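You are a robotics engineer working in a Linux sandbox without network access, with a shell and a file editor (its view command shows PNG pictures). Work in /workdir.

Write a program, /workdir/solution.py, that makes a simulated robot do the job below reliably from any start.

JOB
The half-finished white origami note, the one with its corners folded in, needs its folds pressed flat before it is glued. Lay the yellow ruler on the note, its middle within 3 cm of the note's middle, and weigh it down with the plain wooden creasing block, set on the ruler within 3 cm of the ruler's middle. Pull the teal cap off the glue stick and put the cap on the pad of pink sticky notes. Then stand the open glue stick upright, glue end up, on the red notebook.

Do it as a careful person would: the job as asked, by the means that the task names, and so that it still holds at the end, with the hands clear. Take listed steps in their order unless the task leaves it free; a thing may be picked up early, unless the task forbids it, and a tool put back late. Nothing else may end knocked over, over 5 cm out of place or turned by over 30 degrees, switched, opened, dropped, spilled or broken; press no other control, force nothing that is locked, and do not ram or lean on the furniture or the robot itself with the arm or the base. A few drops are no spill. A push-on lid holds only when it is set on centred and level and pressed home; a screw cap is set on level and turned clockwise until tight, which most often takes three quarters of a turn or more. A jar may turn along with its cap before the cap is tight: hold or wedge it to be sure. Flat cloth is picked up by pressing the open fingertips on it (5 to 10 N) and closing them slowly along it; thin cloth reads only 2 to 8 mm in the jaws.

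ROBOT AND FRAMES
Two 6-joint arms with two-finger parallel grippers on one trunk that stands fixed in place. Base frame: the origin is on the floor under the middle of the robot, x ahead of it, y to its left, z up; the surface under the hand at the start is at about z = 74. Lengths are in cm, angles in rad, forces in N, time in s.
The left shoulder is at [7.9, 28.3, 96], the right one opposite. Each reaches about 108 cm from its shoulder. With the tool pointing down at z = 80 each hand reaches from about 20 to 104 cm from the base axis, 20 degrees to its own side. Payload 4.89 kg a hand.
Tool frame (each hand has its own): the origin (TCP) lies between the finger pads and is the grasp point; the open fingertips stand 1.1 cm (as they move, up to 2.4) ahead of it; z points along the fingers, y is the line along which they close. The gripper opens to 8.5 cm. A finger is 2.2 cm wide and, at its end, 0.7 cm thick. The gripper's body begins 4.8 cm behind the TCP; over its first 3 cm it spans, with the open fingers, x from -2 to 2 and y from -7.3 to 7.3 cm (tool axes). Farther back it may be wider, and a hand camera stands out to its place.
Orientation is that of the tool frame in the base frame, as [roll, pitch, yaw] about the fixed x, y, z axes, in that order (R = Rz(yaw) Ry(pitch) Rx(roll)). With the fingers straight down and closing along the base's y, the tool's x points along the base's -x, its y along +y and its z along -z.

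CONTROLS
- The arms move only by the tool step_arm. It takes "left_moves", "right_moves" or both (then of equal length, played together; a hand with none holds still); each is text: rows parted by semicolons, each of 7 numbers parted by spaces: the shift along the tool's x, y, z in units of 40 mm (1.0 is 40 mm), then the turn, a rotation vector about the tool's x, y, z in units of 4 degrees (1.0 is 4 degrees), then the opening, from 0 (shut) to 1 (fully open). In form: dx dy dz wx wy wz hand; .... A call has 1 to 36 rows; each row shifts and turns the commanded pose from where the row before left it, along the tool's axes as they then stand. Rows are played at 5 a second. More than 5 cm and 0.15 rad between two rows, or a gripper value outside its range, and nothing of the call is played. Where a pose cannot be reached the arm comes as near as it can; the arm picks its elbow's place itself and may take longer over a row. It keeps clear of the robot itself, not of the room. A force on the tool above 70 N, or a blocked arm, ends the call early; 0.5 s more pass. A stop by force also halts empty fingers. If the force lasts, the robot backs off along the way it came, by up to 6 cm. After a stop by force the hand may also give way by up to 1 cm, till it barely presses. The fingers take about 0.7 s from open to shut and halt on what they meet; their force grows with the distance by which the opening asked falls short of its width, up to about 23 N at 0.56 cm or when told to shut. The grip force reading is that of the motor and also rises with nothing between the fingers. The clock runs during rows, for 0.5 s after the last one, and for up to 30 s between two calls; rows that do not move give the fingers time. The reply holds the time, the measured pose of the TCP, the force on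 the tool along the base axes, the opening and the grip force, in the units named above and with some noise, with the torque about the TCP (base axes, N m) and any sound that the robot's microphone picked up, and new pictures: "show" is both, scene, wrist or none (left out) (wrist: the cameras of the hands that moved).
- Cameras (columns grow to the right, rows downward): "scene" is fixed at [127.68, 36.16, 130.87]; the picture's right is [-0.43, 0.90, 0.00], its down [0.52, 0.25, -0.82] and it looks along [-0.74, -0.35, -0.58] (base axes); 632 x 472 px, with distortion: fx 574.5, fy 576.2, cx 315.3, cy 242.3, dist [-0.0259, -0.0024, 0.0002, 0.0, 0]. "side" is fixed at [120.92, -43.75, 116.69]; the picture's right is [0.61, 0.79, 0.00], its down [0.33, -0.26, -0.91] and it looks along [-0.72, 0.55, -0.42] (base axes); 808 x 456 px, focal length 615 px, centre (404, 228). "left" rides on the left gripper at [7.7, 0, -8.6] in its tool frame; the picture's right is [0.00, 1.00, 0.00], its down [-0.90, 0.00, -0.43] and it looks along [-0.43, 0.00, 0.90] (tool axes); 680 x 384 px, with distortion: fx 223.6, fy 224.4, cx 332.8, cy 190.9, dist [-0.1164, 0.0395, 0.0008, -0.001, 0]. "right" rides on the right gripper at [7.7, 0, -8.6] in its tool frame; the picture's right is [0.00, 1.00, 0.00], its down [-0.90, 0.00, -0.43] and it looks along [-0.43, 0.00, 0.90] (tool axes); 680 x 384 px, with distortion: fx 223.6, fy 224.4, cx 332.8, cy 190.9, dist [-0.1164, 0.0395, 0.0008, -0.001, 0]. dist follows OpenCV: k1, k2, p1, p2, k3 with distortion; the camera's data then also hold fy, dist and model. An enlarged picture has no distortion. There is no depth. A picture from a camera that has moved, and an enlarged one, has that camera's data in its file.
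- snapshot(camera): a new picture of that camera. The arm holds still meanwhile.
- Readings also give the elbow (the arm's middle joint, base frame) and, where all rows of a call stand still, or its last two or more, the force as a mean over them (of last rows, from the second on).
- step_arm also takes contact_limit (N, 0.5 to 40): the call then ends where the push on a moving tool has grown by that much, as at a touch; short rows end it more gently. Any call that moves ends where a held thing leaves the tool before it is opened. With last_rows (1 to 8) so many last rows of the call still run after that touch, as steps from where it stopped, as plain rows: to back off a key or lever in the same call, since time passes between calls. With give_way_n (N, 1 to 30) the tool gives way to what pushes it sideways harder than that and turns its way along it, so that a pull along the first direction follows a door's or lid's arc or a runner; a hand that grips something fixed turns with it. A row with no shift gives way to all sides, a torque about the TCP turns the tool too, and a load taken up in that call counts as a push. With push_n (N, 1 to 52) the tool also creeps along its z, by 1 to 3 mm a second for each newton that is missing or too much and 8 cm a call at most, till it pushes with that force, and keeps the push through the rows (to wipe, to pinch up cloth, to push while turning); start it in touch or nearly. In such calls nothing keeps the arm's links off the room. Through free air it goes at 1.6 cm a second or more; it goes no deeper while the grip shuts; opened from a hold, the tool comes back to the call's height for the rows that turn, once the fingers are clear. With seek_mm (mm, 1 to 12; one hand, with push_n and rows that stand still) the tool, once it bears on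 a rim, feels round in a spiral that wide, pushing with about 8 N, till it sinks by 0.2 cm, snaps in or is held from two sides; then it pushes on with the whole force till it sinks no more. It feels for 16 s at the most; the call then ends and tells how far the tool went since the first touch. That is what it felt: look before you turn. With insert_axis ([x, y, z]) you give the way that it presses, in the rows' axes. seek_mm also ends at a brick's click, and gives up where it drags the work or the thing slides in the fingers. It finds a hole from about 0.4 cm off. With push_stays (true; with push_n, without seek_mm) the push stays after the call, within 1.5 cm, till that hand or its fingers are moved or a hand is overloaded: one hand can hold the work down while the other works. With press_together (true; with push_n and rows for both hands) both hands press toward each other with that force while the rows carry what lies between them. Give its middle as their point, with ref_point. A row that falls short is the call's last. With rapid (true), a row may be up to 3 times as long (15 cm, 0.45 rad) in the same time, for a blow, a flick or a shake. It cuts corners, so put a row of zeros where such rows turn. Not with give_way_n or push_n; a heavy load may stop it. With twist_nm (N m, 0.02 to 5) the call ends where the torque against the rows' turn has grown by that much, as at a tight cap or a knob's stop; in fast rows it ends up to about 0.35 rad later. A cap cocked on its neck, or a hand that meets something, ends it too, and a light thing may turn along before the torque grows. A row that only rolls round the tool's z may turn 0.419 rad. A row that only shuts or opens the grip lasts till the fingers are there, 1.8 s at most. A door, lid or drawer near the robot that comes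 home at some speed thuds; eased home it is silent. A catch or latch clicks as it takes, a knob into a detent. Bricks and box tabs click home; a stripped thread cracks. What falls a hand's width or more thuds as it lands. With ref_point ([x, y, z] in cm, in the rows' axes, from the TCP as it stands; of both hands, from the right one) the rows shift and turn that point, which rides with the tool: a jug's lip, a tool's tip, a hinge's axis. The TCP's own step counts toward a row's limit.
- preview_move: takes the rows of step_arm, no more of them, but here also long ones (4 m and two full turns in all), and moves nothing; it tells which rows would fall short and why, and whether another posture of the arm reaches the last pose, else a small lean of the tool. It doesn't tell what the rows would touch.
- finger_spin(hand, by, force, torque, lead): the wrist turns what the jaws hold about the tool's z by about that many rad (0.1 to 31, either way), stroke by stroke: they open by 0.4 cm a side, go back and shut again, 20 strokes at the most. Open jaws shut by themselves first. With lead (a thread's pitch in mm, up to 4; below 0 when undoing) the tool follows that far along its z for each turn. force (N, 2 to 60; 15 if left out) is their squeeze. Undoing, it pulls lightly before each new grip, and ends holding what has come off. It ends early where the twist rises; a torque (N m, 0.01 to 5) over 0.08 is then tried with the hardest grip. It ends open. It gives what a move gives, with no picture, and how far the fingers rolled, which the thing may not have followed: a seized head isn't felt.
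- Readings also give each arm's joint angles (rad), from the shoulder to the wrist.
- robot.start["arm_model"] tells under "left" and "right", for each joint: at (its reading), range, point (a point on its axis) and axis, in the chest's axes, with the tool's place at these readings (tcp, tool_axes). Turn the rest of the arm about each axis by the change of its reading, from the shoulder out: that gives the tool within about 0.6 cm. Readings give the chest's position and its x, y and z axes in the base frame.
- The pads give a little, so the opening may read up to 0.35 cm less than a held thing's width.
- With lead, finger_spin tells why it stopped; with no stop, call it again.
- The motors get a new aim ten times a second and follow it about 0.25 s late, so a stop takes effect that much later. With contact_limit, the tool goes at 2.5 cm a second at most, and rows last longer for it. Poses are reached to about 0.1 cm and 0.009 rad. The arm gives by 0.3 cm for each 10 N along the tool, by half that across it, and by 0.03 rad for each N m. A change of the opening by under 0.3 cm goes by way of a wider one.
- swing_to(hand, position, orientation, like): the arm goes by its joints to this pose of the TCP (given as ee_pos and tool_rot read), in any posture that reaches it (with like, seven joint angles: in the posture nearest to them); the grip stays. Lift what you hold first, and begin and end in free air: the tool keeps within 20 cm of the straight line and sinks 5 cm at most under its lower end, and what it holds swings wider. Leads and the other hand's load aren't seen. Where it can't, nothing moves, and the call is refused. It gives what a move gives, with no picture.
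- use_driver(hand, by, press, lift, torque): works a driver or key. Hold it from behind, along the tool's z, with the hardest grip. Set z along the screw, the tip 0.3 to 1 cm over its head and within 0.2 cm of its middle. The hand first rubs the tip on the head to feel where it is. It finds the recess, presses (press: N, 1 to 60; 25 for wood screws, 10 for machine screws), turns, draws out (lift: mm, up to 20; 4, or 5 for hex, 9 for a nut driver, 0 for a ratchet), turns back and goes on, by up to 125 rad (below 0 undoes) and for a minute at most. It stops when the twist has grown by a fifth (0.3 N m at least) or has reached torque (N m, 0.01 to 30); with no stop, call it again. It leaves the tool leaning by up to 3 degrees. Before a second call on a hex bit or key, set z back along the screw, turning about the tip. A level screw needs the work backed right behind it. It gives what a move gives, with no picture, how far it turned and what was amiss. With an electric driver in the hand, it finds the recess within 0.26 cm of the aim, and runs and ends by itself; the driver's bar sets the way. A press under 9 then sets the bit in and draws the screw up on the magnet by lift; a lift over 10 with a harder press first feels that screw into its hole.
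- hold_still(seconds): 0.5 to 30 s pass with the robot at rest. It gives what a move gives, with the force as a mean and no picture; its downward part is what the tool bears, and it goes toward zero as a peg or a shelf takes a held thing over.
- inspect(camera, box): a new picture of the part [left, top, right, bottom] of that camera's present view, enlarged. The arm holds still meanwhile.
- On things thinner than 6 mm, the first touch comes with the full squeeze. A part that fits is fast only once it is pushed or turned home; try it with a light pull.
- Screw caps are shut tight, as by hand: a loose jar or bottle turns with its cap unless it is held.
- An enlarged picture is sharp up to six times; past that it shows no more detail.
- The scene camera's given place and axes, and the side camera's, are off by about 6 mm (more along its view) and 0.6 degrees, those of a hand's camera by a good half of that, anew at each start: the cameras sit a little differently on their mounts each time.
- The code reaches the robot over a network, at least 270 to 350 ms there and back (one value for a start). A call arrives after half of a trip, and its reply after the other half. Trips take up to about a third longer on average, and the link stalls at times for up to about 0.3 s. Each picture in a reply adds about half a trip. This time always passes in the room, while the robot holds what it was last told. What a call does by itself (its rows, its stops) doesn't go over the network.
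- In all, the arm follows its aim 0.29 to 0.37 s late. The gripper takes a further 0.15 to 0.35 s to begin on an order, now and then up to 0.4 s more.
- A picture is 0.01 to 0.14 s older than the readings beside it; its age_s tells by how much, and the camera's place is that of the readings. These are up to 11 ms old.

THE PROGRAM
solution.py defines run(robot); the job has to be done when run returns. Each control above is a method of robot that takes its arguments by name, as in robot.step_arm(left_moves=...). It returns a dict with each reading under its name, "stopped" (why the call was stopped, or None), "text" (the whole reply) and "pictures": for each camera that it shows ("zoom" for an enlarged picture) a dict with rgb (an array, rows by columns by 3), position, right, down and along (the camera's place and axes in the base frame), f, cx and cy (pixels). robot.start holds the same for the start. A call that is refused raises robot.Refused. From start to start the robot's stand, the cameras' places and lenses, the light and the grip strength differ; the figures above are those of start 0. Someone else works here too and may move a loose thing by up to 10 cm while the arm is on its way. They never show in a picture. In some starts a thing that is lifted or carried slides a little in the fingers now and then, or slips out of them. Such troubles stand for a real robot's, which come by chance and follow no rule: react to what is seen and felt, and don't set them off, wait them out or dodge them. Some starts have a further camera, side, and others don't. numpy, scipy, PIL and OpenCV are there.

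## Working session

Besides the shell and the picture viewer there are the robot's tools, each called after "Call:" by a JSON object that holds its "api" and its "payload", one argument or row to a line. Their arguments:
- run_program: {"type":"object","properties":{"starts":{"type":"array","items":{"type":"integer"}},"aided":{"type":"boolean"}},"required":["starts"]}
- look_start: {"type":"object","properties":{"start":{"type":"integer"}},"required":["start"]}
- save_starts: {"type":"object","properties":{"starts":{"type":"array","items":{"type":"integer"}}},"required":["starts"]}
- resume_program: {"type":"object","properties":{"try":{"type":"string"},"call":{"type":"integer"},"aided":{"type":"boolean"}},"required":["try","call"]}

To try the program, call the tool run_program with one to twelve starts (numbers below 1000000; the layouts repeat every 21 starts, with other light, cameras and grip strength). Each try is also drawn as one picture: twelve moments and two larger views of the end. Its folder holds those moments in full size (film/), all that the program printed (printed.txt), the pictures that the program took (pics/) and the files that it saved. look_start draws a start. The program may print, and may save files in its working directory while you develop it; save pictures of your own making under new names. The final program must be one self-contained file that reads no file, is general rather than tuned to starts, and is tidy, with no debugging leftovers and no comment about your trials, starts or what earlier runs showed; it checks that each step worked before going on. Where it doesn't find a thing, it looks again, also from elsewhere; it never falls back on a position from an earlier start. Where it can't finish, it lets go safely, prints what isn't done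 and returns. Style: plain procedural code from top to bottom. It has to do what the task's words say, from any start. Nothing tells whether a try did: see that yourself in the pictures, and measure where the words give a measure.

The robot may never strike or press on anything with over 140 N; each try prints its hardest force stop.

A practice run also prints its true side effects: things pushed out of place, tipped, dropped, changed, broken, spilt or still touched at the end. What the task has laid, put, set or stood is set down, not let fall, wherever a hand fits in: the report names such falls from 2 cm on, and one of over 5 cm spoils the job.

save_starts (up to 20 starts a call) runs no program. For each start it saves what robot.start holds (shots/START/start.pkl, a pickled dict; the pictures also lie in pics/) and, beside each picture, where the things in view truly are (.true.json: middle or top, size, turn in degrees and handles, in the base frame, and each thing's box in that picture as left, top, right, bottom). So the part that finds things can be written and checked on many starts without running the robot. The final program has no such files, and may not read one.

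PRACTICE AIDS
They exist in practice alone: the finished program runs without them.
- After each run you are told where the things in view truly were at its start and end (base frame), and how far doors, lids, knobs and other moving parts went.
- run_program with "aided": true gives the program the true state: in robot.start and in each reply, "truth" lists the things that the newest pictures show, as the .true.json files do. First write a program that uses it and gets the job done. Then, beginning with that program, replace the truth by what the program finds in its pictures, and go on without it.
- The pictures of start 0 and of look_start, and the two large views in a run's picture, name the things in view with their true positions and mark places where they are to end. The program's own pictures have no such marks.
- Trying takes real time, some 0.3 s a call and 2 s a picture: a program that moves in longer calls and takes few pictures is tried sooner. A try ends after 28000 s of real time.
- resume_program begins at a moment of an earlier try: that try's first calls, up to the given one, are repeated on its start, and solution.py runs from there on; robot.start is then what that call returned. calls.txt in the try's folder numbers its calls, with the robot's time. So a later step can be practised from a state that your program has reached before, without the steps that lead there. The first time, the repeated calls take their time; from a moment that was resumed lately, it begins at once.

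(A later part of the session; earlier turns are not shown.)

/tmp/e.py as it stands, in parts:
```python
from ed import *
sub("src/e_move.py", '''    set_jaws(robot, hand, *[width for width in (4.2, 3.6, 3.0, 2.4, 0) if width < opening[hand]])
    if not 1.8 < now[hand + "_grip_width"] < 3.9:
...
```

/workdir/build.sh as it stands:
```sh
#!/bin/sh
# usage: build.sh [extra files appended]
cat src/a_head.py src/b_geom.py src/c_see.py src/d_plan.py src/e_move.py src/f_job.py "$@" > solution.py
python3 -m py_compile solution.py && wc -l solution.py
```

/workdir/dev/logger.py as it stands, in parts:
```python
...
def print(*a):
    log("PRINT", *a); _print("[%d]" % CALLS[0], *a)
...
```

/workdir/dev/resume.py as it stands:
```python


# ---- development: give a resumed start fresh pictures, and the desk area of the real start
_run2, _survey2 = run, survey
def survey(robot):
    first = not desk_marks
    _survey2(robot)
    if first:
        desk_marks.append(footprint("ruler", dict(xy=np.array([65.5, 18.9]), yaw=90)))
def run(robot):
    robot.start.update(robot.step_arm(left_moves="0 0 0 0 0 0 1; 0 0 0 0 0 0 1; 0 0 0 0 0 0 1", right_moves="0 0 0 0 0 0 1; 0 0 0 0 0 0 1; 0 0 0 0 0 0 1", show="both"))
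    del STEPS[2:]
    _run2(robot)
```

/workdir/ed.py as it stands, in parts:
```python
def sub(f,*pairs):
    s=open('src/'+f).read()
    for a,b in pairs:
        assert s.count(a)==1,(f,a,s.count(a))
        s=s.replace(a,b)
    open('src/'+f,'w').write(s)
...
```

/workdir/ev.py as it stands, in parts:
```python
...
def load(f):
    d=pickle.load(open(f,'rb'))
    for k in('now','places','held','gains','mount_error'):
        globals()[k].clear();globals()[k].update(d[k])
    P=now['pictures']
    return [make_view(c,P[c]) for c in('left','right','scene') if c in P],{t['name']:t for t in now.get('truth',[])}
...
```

Call:
{"api": "resume_program", "payload": {
  "try": "026_start59",
  "call": 60,
  "aided": true
}}

```text
start 59: the program ran to its end; ended at 286 s after 41 calls; force stops 0; side effects: none; picture: runs/029_start59/film.png
truly, at the start (base frame, cm): ruler middle [65.5, 18.9, 74.1], turned -90.0 degrees; folded note middle [82.1, -22.0, 74.4]; creasing block middle [80.0, 2.0, 75.2], turned -90.0 degrees; glue stick middle [93.0, 0.0, 78.5], turned -90.0 degrees; notebook middle [87.0, 18.0, 74.6], turned -90.0 degrees; glue stick cap middle [93.0, 0.0, 82.2], turned -90.0 degrees; sticky notes middle [100.0, -13.0, 74.5], turned -90.0 degrees
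truly, at the end (base frame, cm): ruler middle [79.9, -17.9, 74.3], turned -62.0 degrees; folded note middle [82.2, -22.1, 74.1]; creasing block middle [80.0, 2.0, 75.2], turned -90.0 degrees; glue stick middle [93.0, 0.0, 78.5], turned -90.0 degrees; notebook middle [87.0, 18.0, 74.6], turned -90.0 degrees; sticky notes middle [100.0, -13.0, 74.5], turned -90.0 degrees; glue stick cap middle [93.0, 0.0, 82.2], turned -90.0 degrees; origami square middle [70.5, 57.0, 74.0]; pencil pot middle [106.0, -36.9, 78.8], turned -90.0 degrees; pencil middle [107.9, -36.1, 82.7], turned -89.0 degrees; colored pencil middle [107.9, -37.7, 82.7], turned -91.0 degrees; origami square middle [88.0, 58.5, 74.0]; tape roll middle [107.8, -46.0, 78.3], turned -20.0 degrees; tape dispenser middle [108.2, -46.2, 76.8], turned -20.0 degrees
d 0.00
half [79.44, -16.39, 76.45] 3.41 [-0.3, 1.0, 6.0] [('ruler', [80.0, -17.6, 74.6], -62.0, 7), ('folded note', [82.2, -22.1, 74.3], None, None)]
up [79.41, -16.43, 79.54] 3.41 [0.6, -0.4, -0.2] [('ruler', [80.0, -17.6, 77.7], -62.0, 7), ('folded note', [82.2, -22.1, 74.4], None, None)]
down [79.42, -16.43, 78.38] 5.55 [-1.4, 0.9, -0.2] [('ruler', [80.0, -17.7, 74.2], -62.0, 1), ('folded note', [82.2, -22.1, 74.1], None, None)]
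d 0.23
half [79.32, -16.53, 76.44] 3.39 [0.1, -0.1, 2.5] [('ruler', [79.9, -17.7, 74.2], -62.0, 1), ('folded note', [82.2, -22.1, 74.2], None, None)]
up [79.27, -16.65, 79.49] 3.39 [-0.3, -0.7, 0.4] [('ruler', [79.9, -17.8, 77.3], -62.0, 1), ('folded note', [82.2, -22.1, 74.4], None, None)]
down [79.18, -16.53, 78.78] 5.59 [-0.3, -0.6, 1.0] [('ruler', [80.0, -17.7, 74.3], -62.0, 1), ('folded note', [82.2, -22.0, 74.1], None, None)]
d 0.11
half [79.2, -16.48, 76.44] 3.42 [-0.9, -1.3, 4.3] [('ruler', [79.9, -17.9, 74.3], -61.0, 2), ('folded note', [82.3, -22.0, 74.2], None, None)]
up [79.28, -16.54, 79.37] 3.42 [0.1, -0.2, 0.3] [('ruler', [80.0, -17.9, 77.3], -61.0, 3), ('folded note', [82.4, -22.2, 75.5], None, None)]
down [79.13, -16.71, 78.47] 5.59 [0.1, 0.5, 0.0] [('ruler', [79.9, -17.9, 74.3], -62.0, 1), ('folded note', [82.2, -22.1, 74.1], None, None)]
```

```bash
cd /workdir && python3 - <<'EOF'
s=open('/tmp/e.py').read()
s=s.replace('sub("src/e_move.py", ','sub("e_move.py", (').replace("\n''')\n","\n'''))\n")
open('/tmp/e.py','w').write(s)
EOF
PYTHONPATH=. python3 /tmp/e.py && grep -n "def close_on" -A12 src/e_move.py && grep -n "def take" -A20 src/e_move.py && ./build.sh dev/logger.py dev/resume.py
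```

```text
104:def close_on(robot, hand, name, place):
105-    """Shut the fingers gently on a thing."""
106-    held.pop(hand, None)
107-    # Stop halfway to check, since a ruler that has tipped onto its edge would jam in shut fingers.
108-    for widths in ((4.2, 3.6, 3.0, 2.4), (0,)):
109-        set_jaws(robot, hand, *[width for width in widths if width < opening[hand]])
110-        if not (3.0 if name == "ruler" else 1.8) < now[hand + "_grip_width"] < 3.9:
111-            raise Trouble(f"the fingers missed the {name}")
112-    note_hold(hand, name, place)
113-
114-
115-def aim_at(robot, hand, name):
116-    """Close in on a thing till two looks agree on its place. Gives the pose at which to grip it."""
137:def take(robot, hand, name):
138-    """Grip a thing, after a last look that it is still between the fingers."""
139-    travel(robot, other_hand(hand), PARKED[other_hand(hand)], within=3)
140-    set_jaws(robot, hand, jaw_for(name))
141-    pose = aim_at(robot, hand, name)
142-    places[name]["camera"] = None
143-    if move(robot, hand, backed(pose, 1.0 if name == "ruler" else 0), step=1.0, touch=5):
144-        raise Trouble(f"the fingers met something beside the {name}")
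145-    if name == "ruler":
146-        # The fingertips come forward as they shut: feel for the surface and leave barely room for that.
147-        move(robot, hand, backed(pose, -1.5), step=0.2, touch=3)
148-        room = tip_reach(3.4) - tip_reach(opening[hand]) - 0.04
149-        play(robot, hand, rows_to(hand, backed(stance(hand), room), step=1.0))
150-    if seen_elsewhere(look(robot, hand)[0], name, pose[3]):
151-        raise Trouble(f"the {name} has been moved")
152-    close_on(robot, hand, name, places[name])
153-    del aims[hand]
154-    taken_up.add(name)
155-
156-
157-def carry(robot, hand, way):
1213 solution.py
```

Call:
{"api": "resume_program", "payload": {
  "try": "026_start59",
  "call": 49,
  "aided": true
}}

```text
start 59: the program ran to its end; ended at 358 s after 59 calls; force stops 0; side effects: none; picture: runs/030_start59/film.png
truly, at the start (base frame, cm): ruler middle [65.5, 18.9, 74.1], turned -90.0 degrees; folded note middle [82.1, -22.0, 74.4]; creasing block middle [80.0, 2.0, 75.2], turned -90.0 degrees; glue stick middle [93.0, 0.0, 78.5], turned -90.0 degrees; notebook middle [87.0, 18.0, 74.6], turned -90.0 degrees; glue stick cap middle [93.0, 0.0, 82.2], turned -90.0 degrees; sticky notes middle [100.0, -13.0, 74.5], turned -90.0 degrees
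truly, at the end (base frame, cm): ruler middle [82.0, -23.1, 74.2], turned -57.0 degrees; folded note middle [82.0, -22.2, 74.1]; creasing block middle [81.8, -22.9, 75.6], turned -57.0 degrees; glue stick middle [93.0, 0.0, 78.5], turned -90.0 degrees; notebook middle [87.0, 18.0, 74.6], turned -90.0 degrees; glue stick cap middle [93.0, 0.0, 82.2], turned -90.0 degrees; sticky notes middle [100.0, -13.0, 74.5], turned -90.0 degrees; pencil middle [107.9, -36.1, 82.7], turned -89.0 degrees; origami square middle [70.5, 57.0, 74.0]; hole punch lever middle [109.8, 30.0, 79.5], turned to -0.0 degrees (shut 0.0, open 27.0); colored pencil middle [107.9, -37.7, 82.7], turned -91.0 degrees; pencil pot middle [106.0, -36.9, 78.8], turned -90.0 degrees; hole punch middle [108.7, 29.9, 76.2], turned -84.0 degrees
truly, parts that move: hole punch lever turns from 0 (shut) to 27 (open) degrees: -0 at the start, -0 to -0 on the way, -0 at the end
[58] All done.
```

```bash
cd /workdir && ./build.sh && cp solution.py dev/final_v4.py && awk 'length > 120' solution.py | wc -l && grep -c "truth\|pickle\|open(" solution.py
```

```text
1143 solution.py
0
0
```

Call:
{"api": "run_program", "payload": {
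  "starts": [64,65,66,67,68,69,70,71,72,73,74,75]
}}

```text
start 64: the program ran to its end; ended at 602 s after 165 calls; force stops 0; side effects: none; picture: runs/031_start64/film.png
truly, at the start (base frame, cm): ruler middle [65.5, 18.9, 74.1], turned -90.0 degrees; folded note middle [82.1, -22.0, 74.4]; creasing block middle [80.0, 2.0, 75.2], turned -90.0 degrees; glue stick middle [93.0, 0.0, 78.5], turned -90.0 degrees; notebook middle [87.0, 18.0, 74.6], turned -90.0 degrees; origami square middle [70.5, 57.0, 74.0]; glue stick cap middle [93.0, 0.0, 82.2], turned -90.0 degrees; sticky notes middle [100.0, -13.0, 74.5], turned -90.0 degrees; pencil middle [107.9, -36.1, 82.7], turned -89.0 degrees; colored pencil middle [107.9, -36.9, 82.6], turned -90.0 degrees; colored pencil middle [107.9, -37.7, 82.7], turned -91.0 degrees; pencil pot middle [106.0, -36.9, 78.8], turned -90.0 degrees
truly, at the end (base frame, cm): ruler middle [81.5, -21.6, 74.2], turned -59.0 degrees; folded note middle [82.1, -22.0, 74.1]; creasing block middle [80.9, -21.5, 75.6], turned -59.0 degrees; glue stick middle [87.4, 16.8, 79.8], turned -110.0 degrees; notebook middle [87.0, 18.0, 74.6], turned -90.0 degrees; glue stick cap middle [99.5, -13.1, 76.5], turned 166.0 degrees; sticky notes middle [100.0, -13.0, 74.5], turned -90.0 degrees; pencil middle [107.9, -36.1, 82.7], turned -89.0 degrees; origami square middle [70.5, 57.0, 74.0]; colored pencil middle [107.9, -36.9, 82.6], turned -90.0 degrees; hole punch lever middle [109.8, 30.0, 79.5], turned to -0.0 degrees (shut 0.0, open 27.0); colored pencil middle [107.9, -37.7, 82.7], turned -91.0 degrees; pencil pot middle [106.0, -36.9, 78.8], turned -90.0 degrees; hole punch middle [108.7, 29.9, 76.2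], turned -84.0 degrees
truly, parts that move: hole punch lever turns from 0 (shut) to 27 (open) degrees: -0 at the start, -0 to -0 on the way, -0 at the end; crayon case lid turns from 0 (shut) to 115 (open) degrees: -0 at the start, -0 to -0 on the way, -0 at the end; embosser lever turns from 0 (shut) to 18 (open) degrees: -0 at the start, -0 to -0 on the way, -0 at the end; pencil sharpener crank turns from 0 (shut) to 360 (open) degrees: 0 at the start, 0 to 0 on the way, 0 at the end
Trouble: the ruler slipped from the fingers
Trouble: no steady sight of the block
All done.

start 65: the program ran to its end; ended at 676 s after 174 calls; force stops 0; side effects: none; picture: runs/031_start65/film.png
truly, at the start (base frame, cm): ruler middle [65.5, 23.9, 74.1], turned -90.0 degrees; folded note middle [82.1, -17.0, 74.4]; creasing block middle [80.0, 7.0, 75.2], turned -90.0 degrees; glue stick middle [93.0, 5.0, 78.5], turned -90.0 degrees; notebook middle [87.0, 23.0, 74.6], turned -90.0 degrees; origami square middle [70.5, 62.0, 74.0]
truly, at the end (base frame, cm): ruler middle [81.4, -16.5, 74.2], turned -59.0 degrees; folded note middle [82.1, -17.0, 74.1]; creasing block middle [80.4, -16.7, 75.6], turned -59.0 degrees; glue stick middle [86.7, 22.3, 79.8], turned -121.0 degrees; notebook middle [87.0, 23.0, 74.6], turned -90.0 degrees; glue stick cap middle [99.6, -8.3, 76.5], turned 169.0 degrees; sticky notes middle [100.0, -8.0, 74.5], turned -90.0 degrees; pencil middle [107.9, -31.1, 82.7], turned -89.0 degrees; colored pencil middle [107.9, -31.9, 82.6], turned -90.0 degrees; colored pencil middle [107.9, -32.7, 82.7], turned -91.0 degrees; pencil pot middle [106.0, -31.9, 78.8], turned -90.0 degrees; hole punch lever middle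 [109.8, 35.0, 79.5], turned to -0.0 degrees (shut 0.0, open 27.0)
truly, parts that move: hole punch lever turns from 0 (shut) to 27 (open) degrees: -0 at the start, -0 to -0 on the way, -0 at the end; embosser lever turns from 0 (shut) to 18 (open) degrees: -0 at the start, -0 to -0 on the way, -0 at the end; pencil sharpener crank turns from 0 (shut) to 360 (open) degrees: 0 at the start, 0 to 0 on the way, 0 at the end; crayon case lid turns from 0 (shut) to 115 (open) degrees: -0 at the start, -0 to -0 on the way, -0 at the end
Trouble: the ruler has been moved
All done.

start 66: the program ran to its end; ended at 398 s after 119 calls; force stops 0; side effects: none; picture: runs/031_start66/film.png
truly, at the start (base frame, cm): ruler middle [60.5, 18.9, 74.1], turned -90.0 degrees; folded note middle [77.1, -22.0, 74.4]; creasing block middle [75.0, 2.0, 75.2], turned -90.0 degrees; glue stick middle [88.0, 0.0, 78.5], turned -90.0 degrees; notebook middle [82.0, 18.0, 74.6], turned -90.0 degrees; origami square middle [65.5, 57.0, 74.0]; glue stick cap middle [88.0, 0.0, 82.2], turned -90.0 degrees; sticky notes middle [95.0, -13.0, 74.5], turned -90.0 degrees; pencil middle [102.9, -36.1, 82.7], turned -89.0 degrees; colored pencil middle [102.9, -37.7, 82.7], turned -91.0 degrees; pencil pot middle [101.0, -36.9, 78.8], turned -90.0 degrees; origami square middle [83.0, 58.5, 74.0]; eraser middle [101.3, -41.3, 74.9], turned -34.0 degrees; tape roll middle [102.8, -46.0, 78.3], turned -20.0 degrees
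truly, at the end (base frame, cm): ruler middle [76.0, -22.0, 74.2], turned -59.0 degrees; folded note middle [77.1, -22.1, 74.1]; creasing block middle [75.8, -22.0, 75.6], turned -59.0 degrees; glue stick middle [81.7, 18.3, 79.8], turned -90.0 degrees; notebook middle [82.0, 18.0, 74.6], turned -90.0 degrees; glue stick cap middle [94.8, -13.3, 76.5], turned -159.0 degrees; sticky notes middle [95.0, -13.0, 74.5], turned -90.0 degrees; hole punch lever middle [104.8, 30.0, 79.5], turned to -0.0 degrees (shut 0.0, open 27.0); pencil middle [102.9, -36.1, 82.7], turned -89.0 degrees; colored pencil middle [102.9, -36.9, 82.6], turned -90.0 degrees; colored pencil middle [102.9, -37.7, 82.7], turned -91.0 degrees; pencil pot middle [101.0, -36.9, 78.8], turned -90.0 degrees; hole punch middle [103.7, 29.9, 76.2], turned -84.0 degrees; embosser lever middle [104.4, 44.4, 78.8], turned to -0.0 degrees (shut 0.0, open 18.0); origami square middle [65.5, 57.0, 74.0]; origami square middle [83.0, 58.5, 74.0]
truly, parts that move: hole punch lever turns from 0 (shut) to 27 (open) degrees: -0 at the start, -0 to -0 on the way, -0 at the end; embosser lever turns from 0 (shut) to 18 (open) degrees: -0 at the start, -0 to -0 on the way, -0 at the end; crayon case lid turns from 0 (shut) to 115 (open) degrees: -0 at the start, -0 to -0 on the way, -0 at the end; pencil sharpener crank turns from 0 (shut) to 360 (open) degrees: 0 at the start, 0 to 0 on the way, 0 at the end
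All done.

start 67: the program ran to its end; ended at 621 s after 177 calls; force stops 0; side effects: none; picture: runs/031_start67/film.png
truly, at the start (base frame, cm): ruler middle [65.5, 18.9, 74.1], turned -90.0 degrees; folded note middle [82.1, -22.0, 74.4]; creasing block middle [80.0, 2.0, 75.2], turned -90.0 degrees; glue stick middle [93.0, 0.0, 78.5], turned -90.0 degrees; notebook middle [87.0, 18.0, 74.6], turned -90.0 degrees
truly, at the end (base frame, cm): ruler middle [81.4, -21.8, 74.2], turned -61.0 degrees; folded note middle [82.0, -22.1, 74.1]; creasing block middle [80.7, -21.5, 75.6], turned -60.0 degrees; glue stick middle [87.1, 16.9, 79.8], turned -120.0 degrees; notebook middle [87.0, 18.0, 74.6], turned -90.0 degrees; glue stick cap middle [99.8, -13.3, 76.5], turned 170.0 degrees; sticky notes middle [100.0, -13.0, 74.5], turned -90.0 degrees; origami square middle [70.5, 57.0, 74.0]; pencil middle [107.9, -36.1, 82.7], turned -89.0 degrees; colored pencil middle [107.9, -36.9, 82.6], turned -90.0 degrees; hole punch lever middle [109.8, 30.0, 79.5], turned to -0.0 degrees (shut 0.0, open 27.0); colored pencil middle [107.9, -37.7, 82.7], turned -91.0 degrees; pencil pot middle [106.0, -36.9, 78.8], turned -90.0 degrees; hole punch middle [108.7, 29.9, 76.2], turned -84.0 degrees; origami square middle [88.0, 58.5, 74.0]
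truly, parts that move: hole punch lever turns from 0 (shut) to 27 (open) degrees: -0 at the start, -0 to -0 on the way, -0 at the end; crayon case lid turns from 0 (shut) to 115 (open) degrees: -0 at the start, -0 to -0 on the way, -0 at the end; embosser lever turns from 0 (shut) to 18 (open) degrees: -0 at the start, -0 to -0 on the way, -0 at the end; pencil sharpener crank turns from 0 (shut) to 360 (open) degrees: 0 at the start, 0 to 0 on the way, 0 at the end
Trouble: the block slipped from the fingers
Trouble: the block slipped from the fingers
All done.

start 68: the program ran to its end; ended at 678 s after 185 calls; force stops 0; side effects: none; picture: runs/031_start68/film.png
truly, at the start (base frame, cm): ruler middle [65.5, 23.9, 74.1], turned -90.0 degrees; folded note middle [82.1, -17.0, 74.4]; creasing block middle [80.0, 7.0, 75.2], turned -90.0 degrees; glue stick middle [93.0, 5.0, 78.5], turned -90.0 degrees; notebook middle [87.0, 23.0, 74.6], turned -90.0 degrees; origami square middle [70.5, 62.0, 74.0]
truly, at the end (base frame, cm): ruler middle [78.8, -19.4, 74.2], turned -28.0 degrees; folded note middle [79.0, -20.0, 74.1]; creasing block middle [78.7, -19.5, 75.6], turned -32.0 degrees; glue stick middle [87.1, 22.1, 79.8], turned -121.0 degrees; notebook middle [87.0, 23.0, 74.6], turned -90.0 degrees; glue stick cap middle [100.0, -8.2, 76.5], turned 169.0 degrees; sticky notes middle [100.0, -8.0, 74.5], turned -90.0 degrees; pencil middle [107.9, -31.1, 82.7], turned -89.0 degrees; colored pencil middle [107.9, -31.9, 82.6], turned -90.0 degrees; colored pencil middle [107.9, -32.7, 82.7], turned -91.0 degrees; pencil pot middle [106.0, -31.9, 78.8], turned -90.0 degrees; hole punch lever middle [109.8, 35.0, 79.5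], turned to -0.0 degrees (shut 0.0, open 27.0)
truly, parts that move: hole punch lever turns from 0 (shut) to 27 (open) degrees: -0 at the start, -0 to -0 on the way, -0 at the end; crayon case lid turns from 0 (shut) to 115 (open) degrees: -0 at the start, -0 to -0 on the way, -0 at the end; embosser lever turns from 0 (shut) to 18 (open) degrees: -0 at the start, -0 to -0 on the way, -0 at the end; pencil sharpener crank turns from 0 (shut) to 360 (open) degrees: 0 at the start, 0 to 0 on the way, 0 at the end
Trouble: the ruler slipped from the fingers
Trouble: the fingers missed the ruler
All done.

start 69: the program ran to its end; ended at 486 s after 136 calls; force stops 0; side effects: none; picture: runs/031_start69/film.png
truly, at the start (base frame, cm): ruler middle [60.5, 18.9, 74.1], turned -90.0 degrees; folded note middle [77.1, -22.0, 74.4]; creasing block middle [75.0, 2.0, 75.2], turned -90.0 degrees; glue stick middle [88.0, 0.0, 78.5], turned -90.0 degrees; notebook middle [82.0, 18.0, 74.6], turned -90.0 degrees; origami square middle [65.5, 57.0, 74.0]; glue stick cap middle [88.0, 0.0, 82.2], turned -90.0 degrees; pencil middle [102.9, -36.1, 82.7], turned -89.0 degrees; sticky notes middle [95.0, -13.0, 74.5], turned -90.0 degrees; colored pencil middle [102.9, -36.9, 82.6], turned -90.0 degrees; colored pencil middle [102.9, -37.7, 82.7], turned -91.0 degrees; pencil pot middle [101.0, -36.9, 78.8], turned -90.0 degrees; origami square middle [83.0, 58.5, 74.0]
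truly, at the end (base frame, cm): ruler middle [76.4, -21.6, 74.2], turned -59.0 degrees; folded note middle [77.1, -22.1, 74.1]; creasing block middle [76.2, -22.0, 75.6], turned -59.0 degrees; glue stick middle [81.9, 17.6, 79.8], turned -80.0 degrees; notebook middle [82.0, 18.0, 74.6], turned -90.0 degrees; glue stick cap middle [94.9, -13.1, 76.5], turned -160.0 degrees; sticky notes middle [95.0, -13.0, 74.5], turned -90.0 degrees; pencil middle [102.9, -36.1, 82.7], turned -89.0 degrees; hole punch lever middle [104.8, 30.0, 79.5], turned to -0.0 degrees (shut 0.0, open 27.0); colored pencil middle [102.9, -36.9, 82.6], turned -90.0 degrees; colored pencil middle [102.9, -37.7, 82.7], turned -91.0 degrees; pencil pot middle [101.0, -36.9, 78.8], turned -90.0 degrees; hole punch middle [103.7, 29.9, 76.2], turned -84.0 degrees; embosser lever middle [104.4, 44.4, 78.8], turned to -0.0 degrees (shut 0.0, open 18.0); origami square middle [65.5, 57.0, 74.0]; origami square middle [83.0, 58.5, 74.0]
truly, parts that move: hole punch lever turns from 0 (shut) to 27 (open) degrees: -0 at the start, -0 to -0 on the way, -0 at the end; embosser lever turns from 0 (shut) to 18 (open) degrees: -0 at the start, -0 to -0 on the way, -0 at the end; crayon case lid turns from 0 (shut) to 115 (open) degrees: -0 at the start, -0 to -0 on the way, -0 at the end; pencil sharpener crank turns from 0 (shut) to 360 (open) degrees: 0 at the start, 0 to 0 on the way, 0 at the end
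Trouble: the ruler slipped from the fingers
All done.

start 70: the program ran to its end; ended at 913 s after 256 calls; force stops 0; side effects: none; picture: runs/031_start70/film.png
truly, at the start (base frame, cm): ruler middle [65.5, 18.9, 74.1], turned -90.0 degrees; folded note middle [82.1, -22.0, 74.4]; creasing block middle [80.0, 2.0, 75.2], turned -90.0 degrees; glue stick middle [93.0, 0.0, 78.5], turned -90.0 degrees; notebook middle [87.0, 18.0, 74.6], turned -90.0 degrees
truly, at the end (base frame, cm): ruler middle [81.2, -22.3, 74.2], turned -56.0 degrees; folded note middle [80.9, -22.4, 74.1]; creasing block middle [80.6, -22.3, 75.6], turned -56.0 degrees; glue stick middle [87.0, 17.5, 79.8], turned -120.0 degrees; notebook middle [87.0, 18.0, 74.6], turned -90.0 degrees; glue stick cap middle [99.8, -13.0, 76.5], turned 170.0 degrees; sticky notes middle [100.0, -13.0, 74.5], turned -90.0 degrees; pencil middle [107.9, -36.1, 82.7], turned -89.0 degrees; origami square middle [70.5, 57.0, 74.0]; colored pencil middle [107.9, -36.9, 82.6], turned -90.0 degrees; hole punch lever middle [109.8, 30.0, 79.5], turned to -0.0 degrees (shut 0.0, open 27.0); colored pencil middle [107.9, -37.7, 82.7], turned -91.0 degrees; pencil pot middle [106.0, -36.9, 78.8], turned -90.0 degrees; hole punch middle [108.7, 29.9, 76.2], turned -84.0 degrees
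truly, parts that move: hole punch lever turns from 0 (shut) to 27 (open) degrees: -0 at the start, -0 to -0 on the way, -0 at the end; crayon case lid turns from 0 (shut) to 115 (open) degrees: -0 at the start, -0 to -0 on the way, -0 at the end; embosser lever turns from 0 (shut) to 18 (open) degrees: -0 at the start, -0 to -0 on the way, -0 at the end; pencil sharpener crank turns from 0 (shut) to 360 (open) degrees: 0 at the start, 0 to 0 on the way, 0 at the end
Trouble: the ruler slipped from the fingers
Trouble: the ruler slipped from the fingers
Trouble: the ruler slipped from the fingers
Trouble: the ruler slipped from the fingers
Trouble: the ruler slipped from the fingers
Trouble: the ruler slipped from the fingers
All done.

start 71: the program ran to its end; ended at 667 s after 186 calls; force stops 0; side effects: red notebook was pushed out of place; picture: runs/031_start71/film.png
truly, at the start (base frame, cm): ruler middle [65.5, 23.9, 74.1], turned -90.0 degrees; folded note middle [82.1, -17.0, 74.4]; creasing block middle [80.0, 7.0, 75.2], turned -90.0 degrees; glue stick middle [93.0, 5.0, 78.5], turned -90.0 degrees; notebook middle [87.0, 23.0, 74.6], turned -90.0 degrees; origami square middle [70.5, 62.0, 74.0]
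truly, at the end (base frame, cm): ruler middle [81.8, -18.0, 74.2], turned -60.0 degrees; folded note middle [82.4, -16.9, 74.5]; creasing block middle [81.5, -18.3, 75.6], turned -60.0 degrees; glue stick middle [89.0, 29.3, 79.8], turned -111.0 degrees; notebook middle [88.8, 30.8, 74.6], turned -94.0 degrees; glue stick cap middle [99.8, -8.4, 76.5], turned 167.0 degrees; sticky notes middle [100.0, -8.0, 74.5], turned -90.0 degrees; pencil middle [107.9, -31.1, 82.7], turned -89.0 degrees; colored pencil middle [107.9, -31.9, 82.6], turned -90.0 degrees; colored pencil middle [107.9, -32.7, 82.7], turned -91.0 degrees; pencil pot middle [106.0, -31.9, 78.8], turned -90.0 degrees; hole punch lever middle [109.8, 35.0, 79.5], turned to -0.0 degrees (shut 0.0, open 27.0)
truly, parts that move: hole punch lever turns from 0 (shut) to 27 (open) degrees: -0 at the start, -0 to -0 on the way, -0 at the end; crayon case lid turns from 0 (shut) to 115 (open) degrees: -0 at the start, -0 to -0 on the way, -0 at the end; embosser lever turns from 0 (shut) to 18 (open) degrees: -0 at the start, -0 to -0 on the way, -0 at the end; pencil sharpener crank turns from 0 (shut) to 360 (open) degrees: 0 at the start, 0 to 0 on the way, 0 at the end; shavings drawer slides from 0 (shut) to 50 (open) mm: 0 at the start, 0 to 0 on the way, 0 at the end
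Trouble: the ruler slipped from the fingers
Trouble: the ruler slipped from the fingers
All done.

start 72: the program ran to its end; ended at 474 s after 135 calls; force stops 0; side effects: none; picture: runs/031_start72/film.png
truly, at the start (base frame, cm): ruler middle [60.5, 18.9, 74.1], turned -90.0 degrees; folded note middle [77.1, -22.0, 74.4]; creasing block middle [75.0, 2.0, 75.2], turned -90.0 degrees; glue stick middle [88.0, 0.0, 78.5], turned -90.0 degrees; notebook middle [82.0, 18.0, 74.6], turned -90.0 degrees; origami square middle [65.5, 57.0, 74.0]; glue stick cap middle [88.0, 0.0, 82.2], turned -90.0 degrees
truly, at the end (base frame, cm): ruler middle [76.6, -21.9, 74.2], turned -59.0 degrees; folded note middle [77.1, -22.0, 74.1]; creasing block middle [76.2, -22.3, 75.6], turned -59.0 degrees; glue stick middle [81.9, 18.0, 79.8], turned -90.0 degrees; notebook middle [82.0, 18.0, 74.6], turned -90.0 degrees; glue stick cap middle [94.8, -13.3, 76.5], turned -160.0 degrees; sticky notes middle [95.0, -13.0, 74.5], turned -90.0 degrees; hole punch lever middle [104.8, 30.0, 79.5], turned to -0.0 degrees (shut 0.0, open 27.0); pencil middle [102.9, -36.1, 82.7], turned -89.0 degrees; colored pencil middle [102.9, -37.7, 82.7], turned -91.0 degrees; pencil pot middle [101.0, -36.9, 78.8], turned -90.0 degrees; hole punch middle [103.7, 29.9, 76.2], turned -84.0 degrees; embosser lever middle [104.4, 44.4, 78.8], turned to -0.0 degrees (shut 0.0, open 18.0); origami square middle [65.5, 57.0, 74.0]; origami square middle [83.0, 58.5, 74.0]; star embosser middle [104.0, 44.5, 75.7], turned -98.0 degrees
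truly, parts that move: hole punch lever turns from 0 (shut) to 27 (open) degrees: -0 at the start, -0 to -0 on the way, -0 at the end; embosser lever turns from 0 (shut) to 18 (open) degrees: -0 at the start, -0 to -0 on the way, -0 at the end; crayon case lid turns from 0 (shut) to 115 (open) degrees: -0 at the start, -0 to -0 on the way, -0 at the end; pencil sharpener crank turns from 0 (shut) to 360 (open) degrees: 0 at the start, 0 to 0 on the way, 0 at the end
Trouble: the fingers missed the block
All done.

start 73: the program ran to its end; ended at 491 s after 135 calls; force stops 0; side effects: none; picture: runs/031_start73/film.png
truly, at the start (base frame, cm): ruler middle [65.5, 18.9, 74.1], turned -90.0 degrees; folded note middle [82.1, -22.0, 74.4]; creasing block middle [80.0, 2.0, 75.2], turned -90.0 degrees; glue stick middle [93.0, 0.0, 78.5], turned -90.0 degrees; notebook middle [87.0, 18.0, 74.6], turned -90.0 degrees; glue stick cap middle [93.0, 0.0, 82.2], turned -90.0 degrees; origami square middle [70.5, 57.0, 74.0]
truly, at the end (base frame, cm): ruler middle [81.7, -21.9, 74.2], turned -60.0 degrees; folded note middle [82.1, -22.0, 74.1]; creasing block middle [81.6, -21.9, 75.6], turned -60.0 degrees; glue stick middle [86.9, 18.4, 79.8], turned -119.0 degrees; notebook middle [87.0, 18.0, 74.6], turned -90.0 degrees; glue stick cap middle [100.0, -13.1, 76.5], turned 170.0 degrees; sticky notes middle [100.0, -13.0, 74.5], turned -90.0 degrees; pencil middle [107.9, -36.1, 82.7], turned -89.0 degrees; origami square middle [70.5, 57.0, 74.0]; colored pencil middle [107.9, -36.9, 82.6], turned -90.0 degrees; hole punch lever middle [109.8, 30.0, 79.5], turned to -0.0 degrees (shut 0.0, open 27.0); colored pencil middle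 [107.9, -37.7, 82.7], turned -91.0 degrees; pencil pot middle [106.0, -36.9, 78.8], turned -90.0 degrees
truly, parts that move: hole punch lever turns from 0 (shut) to 27 (open) degrees: -0 at the start, -0 to -0 on the way, -0 at the end; crayon case lid turns from 0 (shut) to 115 (open) degrees: -0 at the start, -0 to -0 on the way, -0 at the end; embosser lever turns from 0 (shut) to 18 (open) degrees: -0 at the start, -0 to -0 on the way, -0 at the end; pencil sharpener crank turns from 0 (shut) to 360 (open) degrees: 0 at the start, 0 to 0 on the way, 0 at the end
All done.

start 74: the program ran to its end; ended at 1831 s after 474 calls; force stops 0; side effects: none; picture: runs/031_start74/film.png
truly, at the start (base frame, cm): ruler middle [65.5, 23.9, 74.1], turned -90.0 degrees; folded note middle [82.1, -17.0, 74.4]; creasing block middle [80.0, 7.0, 75.2], turned -90.0 degrees; glue stick middle [93.0, 5.0, 78.5], turned -90.0 degrees; notebook middle [87.0, 23.0, 74.6], turned -90.0 degrees; origami square middle [70.5, 62.0, 74.0]; glue stick cap middle [93.0, 5.0, 82.2], turned -90.0 degrees
truly, at the end (base frame, cm): ruler middle [81.7, -17.0, 74.2], turned -59.0 degrees; folded note middle [82.0, -17.0, 74.1]; creasing block middle [81.3, -17.0, 75.6], turned -59.0 degrees; glue stick middle [81.4, 7.3, 78.5], turned -90.0 degrees; notebook middle [87.0, 23.0, 74.6], turned -90.0 degrees; glue stick cap middle [81.4, 7.3, 82.2], turned -90.0 degrees; sticky notes middle [100.0, -8.0, 74.5], turned -90.0 degrees; pencil middle [107.9, -31.1, 82.7], turned -89.0 degrees; colored pencil middle [107.9, -31.9, 82.6], turned -90.0 degrees; colored pencil middle [107.9, -32.7, 82.7], turned -91.0 degrees; pencil pot middle [106.0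, -31.9, 78.8], turned -90.0 degrees; hole punch lever middle [109.8, 35.0, 79.5], turned to -0.0 degrees (shut 0.0, open 27.0)
truly, parts that move: hole punch lever turns from 0 (shut) to 27 (open) degrees: -0 at the start, -0 to -0 on the way, -0 at the end; embosser lever turns from 0 (shut) to 18 (open) degrees: -0 at the start, -0 to -0 on the way, -0 at the end; crayon case lid turns from 0 (shut) to 115 (open) degrees: -0 at the start, -0 to -0 on the way, -0 at the end
Trouble: no steady sight of the capped stick
Trouble: no steady sight of the capped stick
Trouble: no steady sight of the capped stick
Trouble: no steady sight of the capped stick
Trouble: no steady sight of the capped stick
Trouble: no steady sight of the capped stick
Trouble: no steady sight of the capped stick
Trouble: no steady sight of the capped stick
Trouble: no steady sight of the capped stick
Trouble: no steady sight of the capped stick
Trouble: no steady sight of the capped stick
Trouble: no steady sight of the capped stick
Trouble: no steady sight of the capped stick
Trouble: no steady sight of the capped stick
Trouble: no steady sight of the capped stick
Trouble: no steady sight of the capped stick
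Trouble: no steady sight of the capped stick
Trouble: no steady sight of the capped stick
Trouble: no steady sight of the capped stick
Trouble: no steady sight of the capped stick
Trouble: no steady sight of the capped stick
Not done: the cap is not on the pad; the open stick is not on the notebook

start 75: the program ran to its end; ended at 401 s after 118 calls; force stops 0; side effects: none; picture: runs/031_start75/film.png
truly, at the start (base frame, cm): ruler middle [60.5, 18.9, 74.1], turned -90.0 degrees; folded note middle [77.1, -22.0, 74.4]; creasing block middle [75.0, 2.0, 75.2], turned -90.0 degrees; glue stick middle [88.0, 0.0, 78.5], turned -90.0 degrees; notebook middle [82.0, 18.0, 74.6], turned -90.0 degrees; glue stick cap middle [88.0, 0.0, 82.2], turned -90.0 degrees; origami square middle [65.5, 57.0, 74.0]
truly, at the end (base frame, cm): ruler middle [76.3, -21.9, 74.2], turned -59.0 degrees; folded note middle [77.1, -22.0, 74.1]; creasing block middle [75.8, -22.0, 75.6], turned -59.0 degrees; glue stick middle [81.7, 18.4, 79.8], turned -90.0 degrees; notebook middle [82.0, 18.0, 74.6], turned -90.0 degrees; glue stick cap middle [95.1, -12.9, 76.5], turned -160.0 degrees; sticky notes middle [95.0, -13.0, 74.5], turned -90.0 degrees; pencil middle [102.9, -36.1, 82.7], turned -89.0 degrees; hole punch lever middle [104.8, 30.0, 79.5], turned to -0.0 degrees (shut 0.0, open 27.0); colored pencil middle [102.9, -36.9, 82.6], turned -90.0 degrees; colored pencil middle [102.9, -37.7, 82.7], turned -91.0 degrees; pencil pot middle [101.0, -36.9, 78.8], turned -90.0 degrees; hole punch middle [103.7, 29.9, 76.2], turned -84.0 degrees; origami square middle [65.5, 57.0, 74.0]; embosser lever middle [104.4, 44.4, 78.8], turned to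 -0.0 degrees (shut 0.0, open 18.0); origami square middle [83.0, 58.5, 74.0]
truly, parts that move: hole punch lever turns from 0 (shut) to 27 (open) degrees: -0 at the start, -0 to -0 on the way, -0 at the end; embosser lever turns from 0 (shut) to 18 (open) degrees: -0 at the start, -0 to -0 on the way, -0 at the end; crayon case lid turns from 0 (shut) to 115 (open) degrees: -0 at the start, -0 to -0 on the way, -0 at the end; pencil sharpener crank turns from 0 (shut) to 360 (open) degrees: 0 at the start, 0 to 0 on the way, 0 at the end
All done.
```

View /workdir/runs/031_start71/film.png

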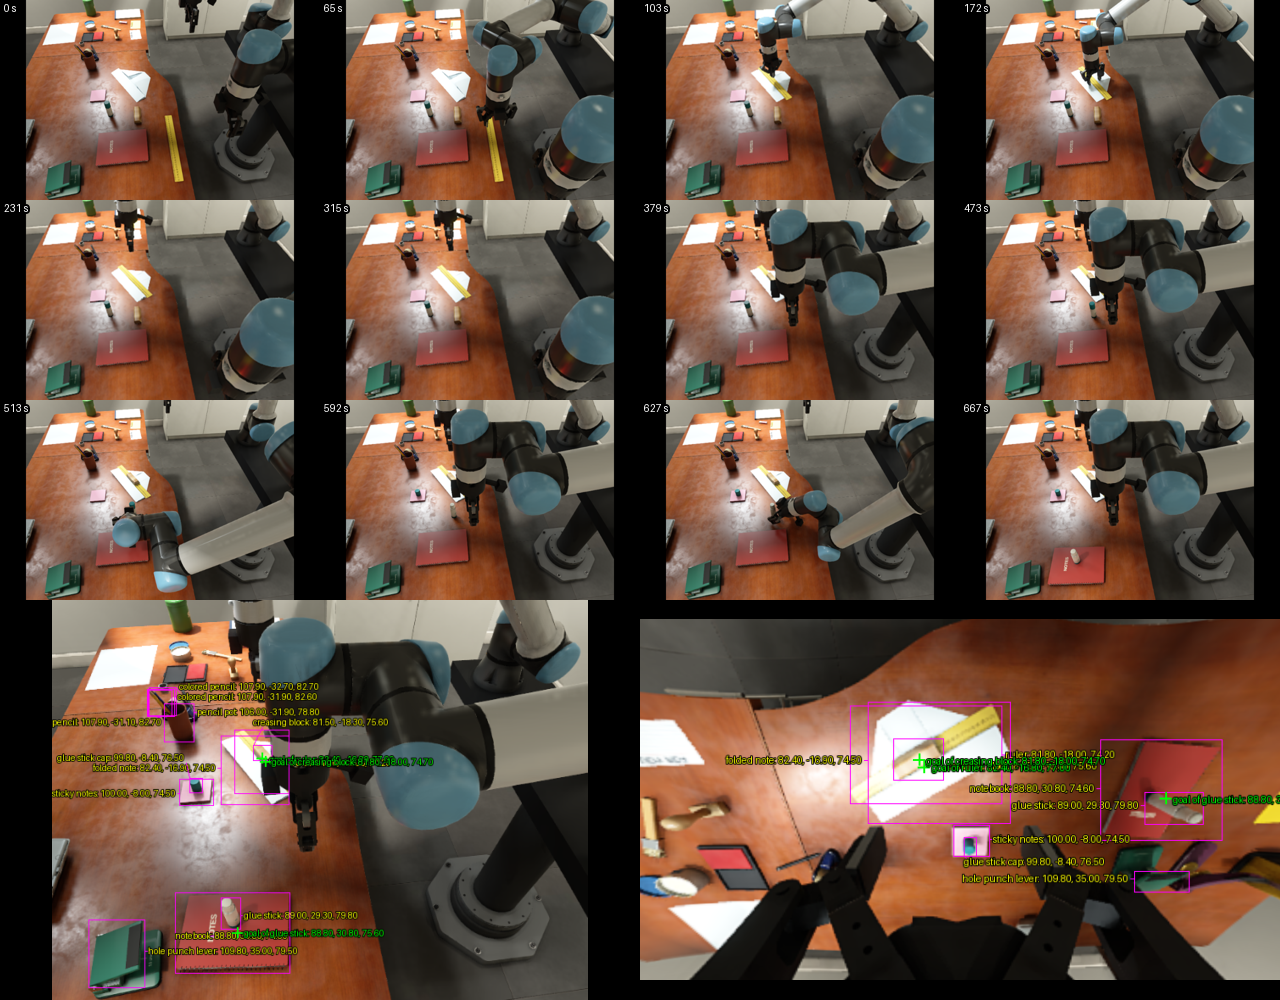

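```bash
cd /workdir && for s in 71 74 68 70; do echo == $s; ls runs/031_start$s/pics/*right.png runs/031_start$s/pics/*left.png | sed 's/.*\///; s/.png//' | sort | head -48 | tr '\n' ' '; echo; done; ls runs/031_start71; head -3 runs/031_start71/calls.txt
```

```text
== 71
000_left 000_right 004_left 004_right 005_left 005_right 009_left 009_right 016_right 019_right 025_right 039_left 039_right 045_right 047_right 053_right 059_right 068_left 068_right 074_right 076_right 082_right 087_right 095_left 095_right 101_right 103_right 105_right 120_right 128_left 128_right 134_left 136_left 138_left 150_left 150_right 156_left 158_left 162_left 176_right 186_left 186_right 191_left 193_left 196_left 201_left 204_left 211_left 
== 74
000_left 000_right 004_left 004_right 005_left 005_right 012_right 014_right 020_right 028_right 038_left 038_right 044_right 046_right 051_right 066_right 074_left 074_right 080_left 082_left 083_left 084_left 085_left 086_left 087_left 088_left 093_left 093_right 099_left 101_left 102_left 103_left 104_left 105_left 106_left 107_left 112_left 112_right 118_left 120_left 121_left 122_left 123_left 124_left 125_left 126_left 131_left 131_right 
== 68
000_left 000_right 003_left 003_right 004_left 004_right 008_left 008_right 015_right 017_right 023_right 031_right 040_left 040_right 046_right 048_right 053_right 061_left 061_right 067_right 069_right 073_right 079_right 082_right 084_right 086_right 094_left 094_right 100_right 102_right 105_right 120_right 128_left 128_right 134_left 136_left 138_left 150_left 150_right 156_left 158_left 160_left 174_right 184_left 184_right 189_left 191_left 194_left 
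== 70
000_left 000_right 004_left 004_right 005_left 005_right 012_right 015_right 020_right 034_left 034_right 041_right 043_right 048_right 059_left 059_right 065_right 067_right 071_right 081_left 081_right 087_right 089_right 093_right 104_left 104_right 110_right 112_right 116_right 127_left 127_right 133_right 135_right 139_right 149_left 149_right 155_right 157_right 162_right 167_right 174_left 174_right 179_right 181_right 184_right 197_right 204_left 204_right 
calls.txt
film
film.png
pics
printed.txt
solution.py
1 2.5 s step_arm
2 5.0 s step_arm
3 6.2 s step_arm
```

```bash
cd /workdir && ls runs/031_start71/pics/ | grep png | tail -22 | tr '\n' ' '; tail -32 runs/031_start71/calls.txt | tr '\n' ';' | sed 's/ step_arm//g'; python3 - <<'EOF'
from PIL import Image, ImageDraw
import json
d='runs/031_start71/pics/'
ns=[186,191,193,196,201,204,211]
W=Image.new('RGB',(4*340+0,2*(254+192)))
for i,n in enumerate(ns):
    a=Image.open(d+'%03d_scene.png'%n).convert('RGB').resize((340,254)); b=Image.open(d+'%03d_left.png'%n).convert('RGB').resize((340,192))
    ImageDraw.Draw(a).text((5,5),str(n),fill='yellow')
    W.paste(a,((i%4)*340,(i//4)*446)); W.paste(b,((i%4)*340,(i//4)*446+254))
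    j=json.load(open(d+'%03d_left.json'%n)); print(n,j['position'],j['along'])
W.save('v.png')
EOF
```

```text
158_left.png 158_scene.png 162_left.png 162_scene.png 176_right.png 176_scene.png 186_left.png 186_right.png 186_scene.png 191_left.png 191_scene.png 193_left.png 193_scene.png 196_left.png 196_scene.png 201_left.png 201_scene.png 204_left.png 204_scene.png 211_left.png 211_right.png 211_scene.png 155 576.5 s;156 579.2 s;157 580.9 s;158 585.5 s;159 587.8 s;160 590.5 s;161 591.8 s;162 606.8 s;163 608.7 s;164 611.8 s;165 613.2 s;166 614.5 s;167 617.2 s;168 618.5 s;169 621.3 s;170 625.9 s;171 627.2 s;172 631.3 s;173 633.5 s;174 636.1 s;175 639.3 s;176 640.7 s;177 644.9 s;178 647.2 s;179 648.5 s;180 651.9 s;181 654.7 s;182 657.3 s;183 659.5 s;184 662.6 s;185 665.6 s;186 666.8 s;186 [66.22, 26.06, 110.56] [0.4338, -0.0003, -0.901]
191 [62.69, 19.69, 88.56] [0.7699, -0.5418, -0.3371]
193 [66.55, 17.53, 84.42] [0.7685, -0.5461, -0.3335]
196 [71.45, 13.96, 77.94] [0.7733, -0.5393, -0.3332]
201 [76.58, 29.0, 81.34] [0.7742, -0.5394, -0.3312]
204 [78.61, 36.52, 82.64] [0.7714, -0.5405, -0.3359]
211 [66.28, 26.02, 110.68] [0.4278, -0.0009, -0.9039]
```

View /workdir/v.png

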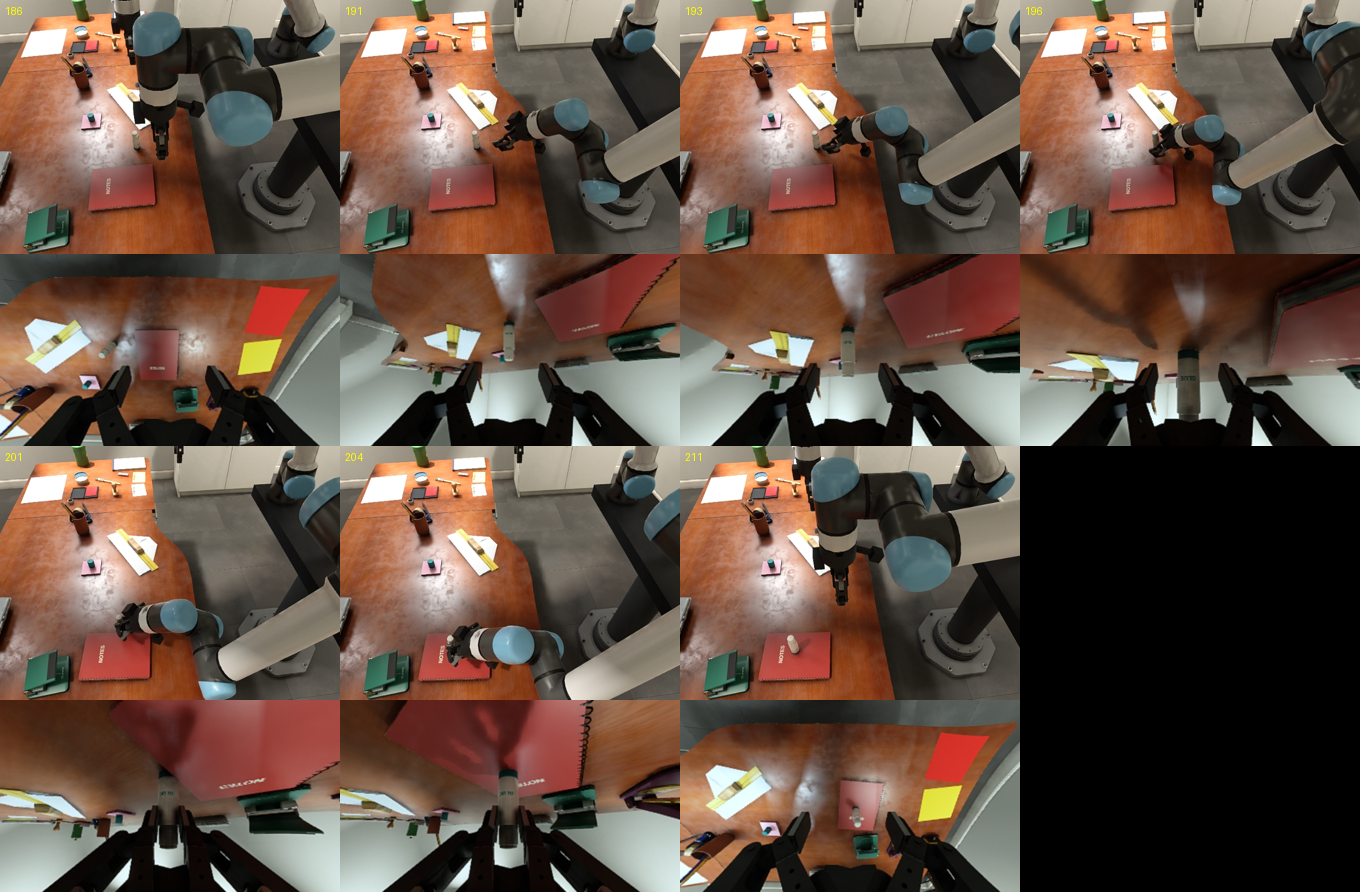

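```bash
cd /workdir && ls runs/031_start74/pics/ | grep "png" | grep -v scene | sed 's/.png//' | tr '\n' ' ' | cut -c1-1500; python3 - <<'EOF'
from PIL import Image, ImageDraw
import json,glob
d='runs/031_start74/pics/'
fs=sorted(glob.glob(d+'*_left.png'))
sel=[d+'074_left.png',d+'080_left.png',d+'083_left.png',d+'088_left.png',fs[-3],fs[-2]]
W=Image.new('RGB',(1360,3*384))
for i,f in enumerate(sel):
    b=Image.open(f).convert('RGB'); ImageDraw.Draw(b).text((5,5),f[-12:],fill='yellow')
    W.paste(b,((i%2)*680,(i//2)*384))
    j=json.load(open(f[:-3]+'json')); print(f[-12:],j['position'],j['along'])
W.save('v.png')
EOF
```

```text
000_left 000_right 000_side 004_left 004_right 005_left 005_right 012_right 014_right 020_right 028_right 038_left 038_right 044_right 046_right 051_right 066_right 074_left 074_right 080_left 082_left 083_left 084_left 085_left 086_left 087_left 088_left 093_left 093_right 099_left 101_left 102_left 103_left 104_left 105_left 106_left 107_left 112_left 112_right 118_left 120_left 121_left 122_left 123_left 124_left 125_left 126_left 131_left 131_right 137_left 139_left 140_left 141_left 142_left 143_left 144_left 145_left 150_left 150_right 156_left 158_left 159_left 160_left 161_left 162_left 163_left 164_left 169_left 169_right 175_left 177_left 178_left 179_left 180_left 181_left 182_left 183_left 188_left 188_right 193_left 195_left 196_left 197_left 198_left 199_left 200_left 201_left 206_left 206_right 211_left 213_left 214_left 215_left 216_left 217_left 218_left 219_left 224_left 224_right 229_left 231_left 232_left 233_left 234_left 235_left 236_left 237_left 242_left 242_right 247_right 249_right 251_right 263_left 263_right 268_left 270_left 271_left 272_left 273_left 274_left 275_left 276_left 281_left 281_right 286_left 288_left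 289_left 290_left 291_left 292_left 293_left 294_left 299_left 299_right 304_left 306_left 307_left 308_left 309_left 310_left 311_left 312_left 317_left 317_right 325_left 327_left 328_left 329_left 330_left 331_left 332_left 333_left 342_left 342_right 347_left 349_left 350_left 351_left 352_left 353_left 354_left 355_left 360_left 360
074_left.png [66.43, 26.09, 110.56] [0.4302, -0.0017, -0.9027]
080_left.png [72.92, 16.48, 88.49] [0.8169, -0.4734, -0.3294]
083_left.png [76.67, 14.3, 84.42] [0.8146, -0.4718, -0.3375]
088_left.png [76.67, 14.3, 84.42] [0.8146, -0.4718, -0.3375]
488_left.png [68.14, 20.37, 84.25] [0.6676, -0.6688, -0.3273]
489_left.png [68.14, 20.37, 84.25] [0.6676, -0.6688, -0.3272]
```

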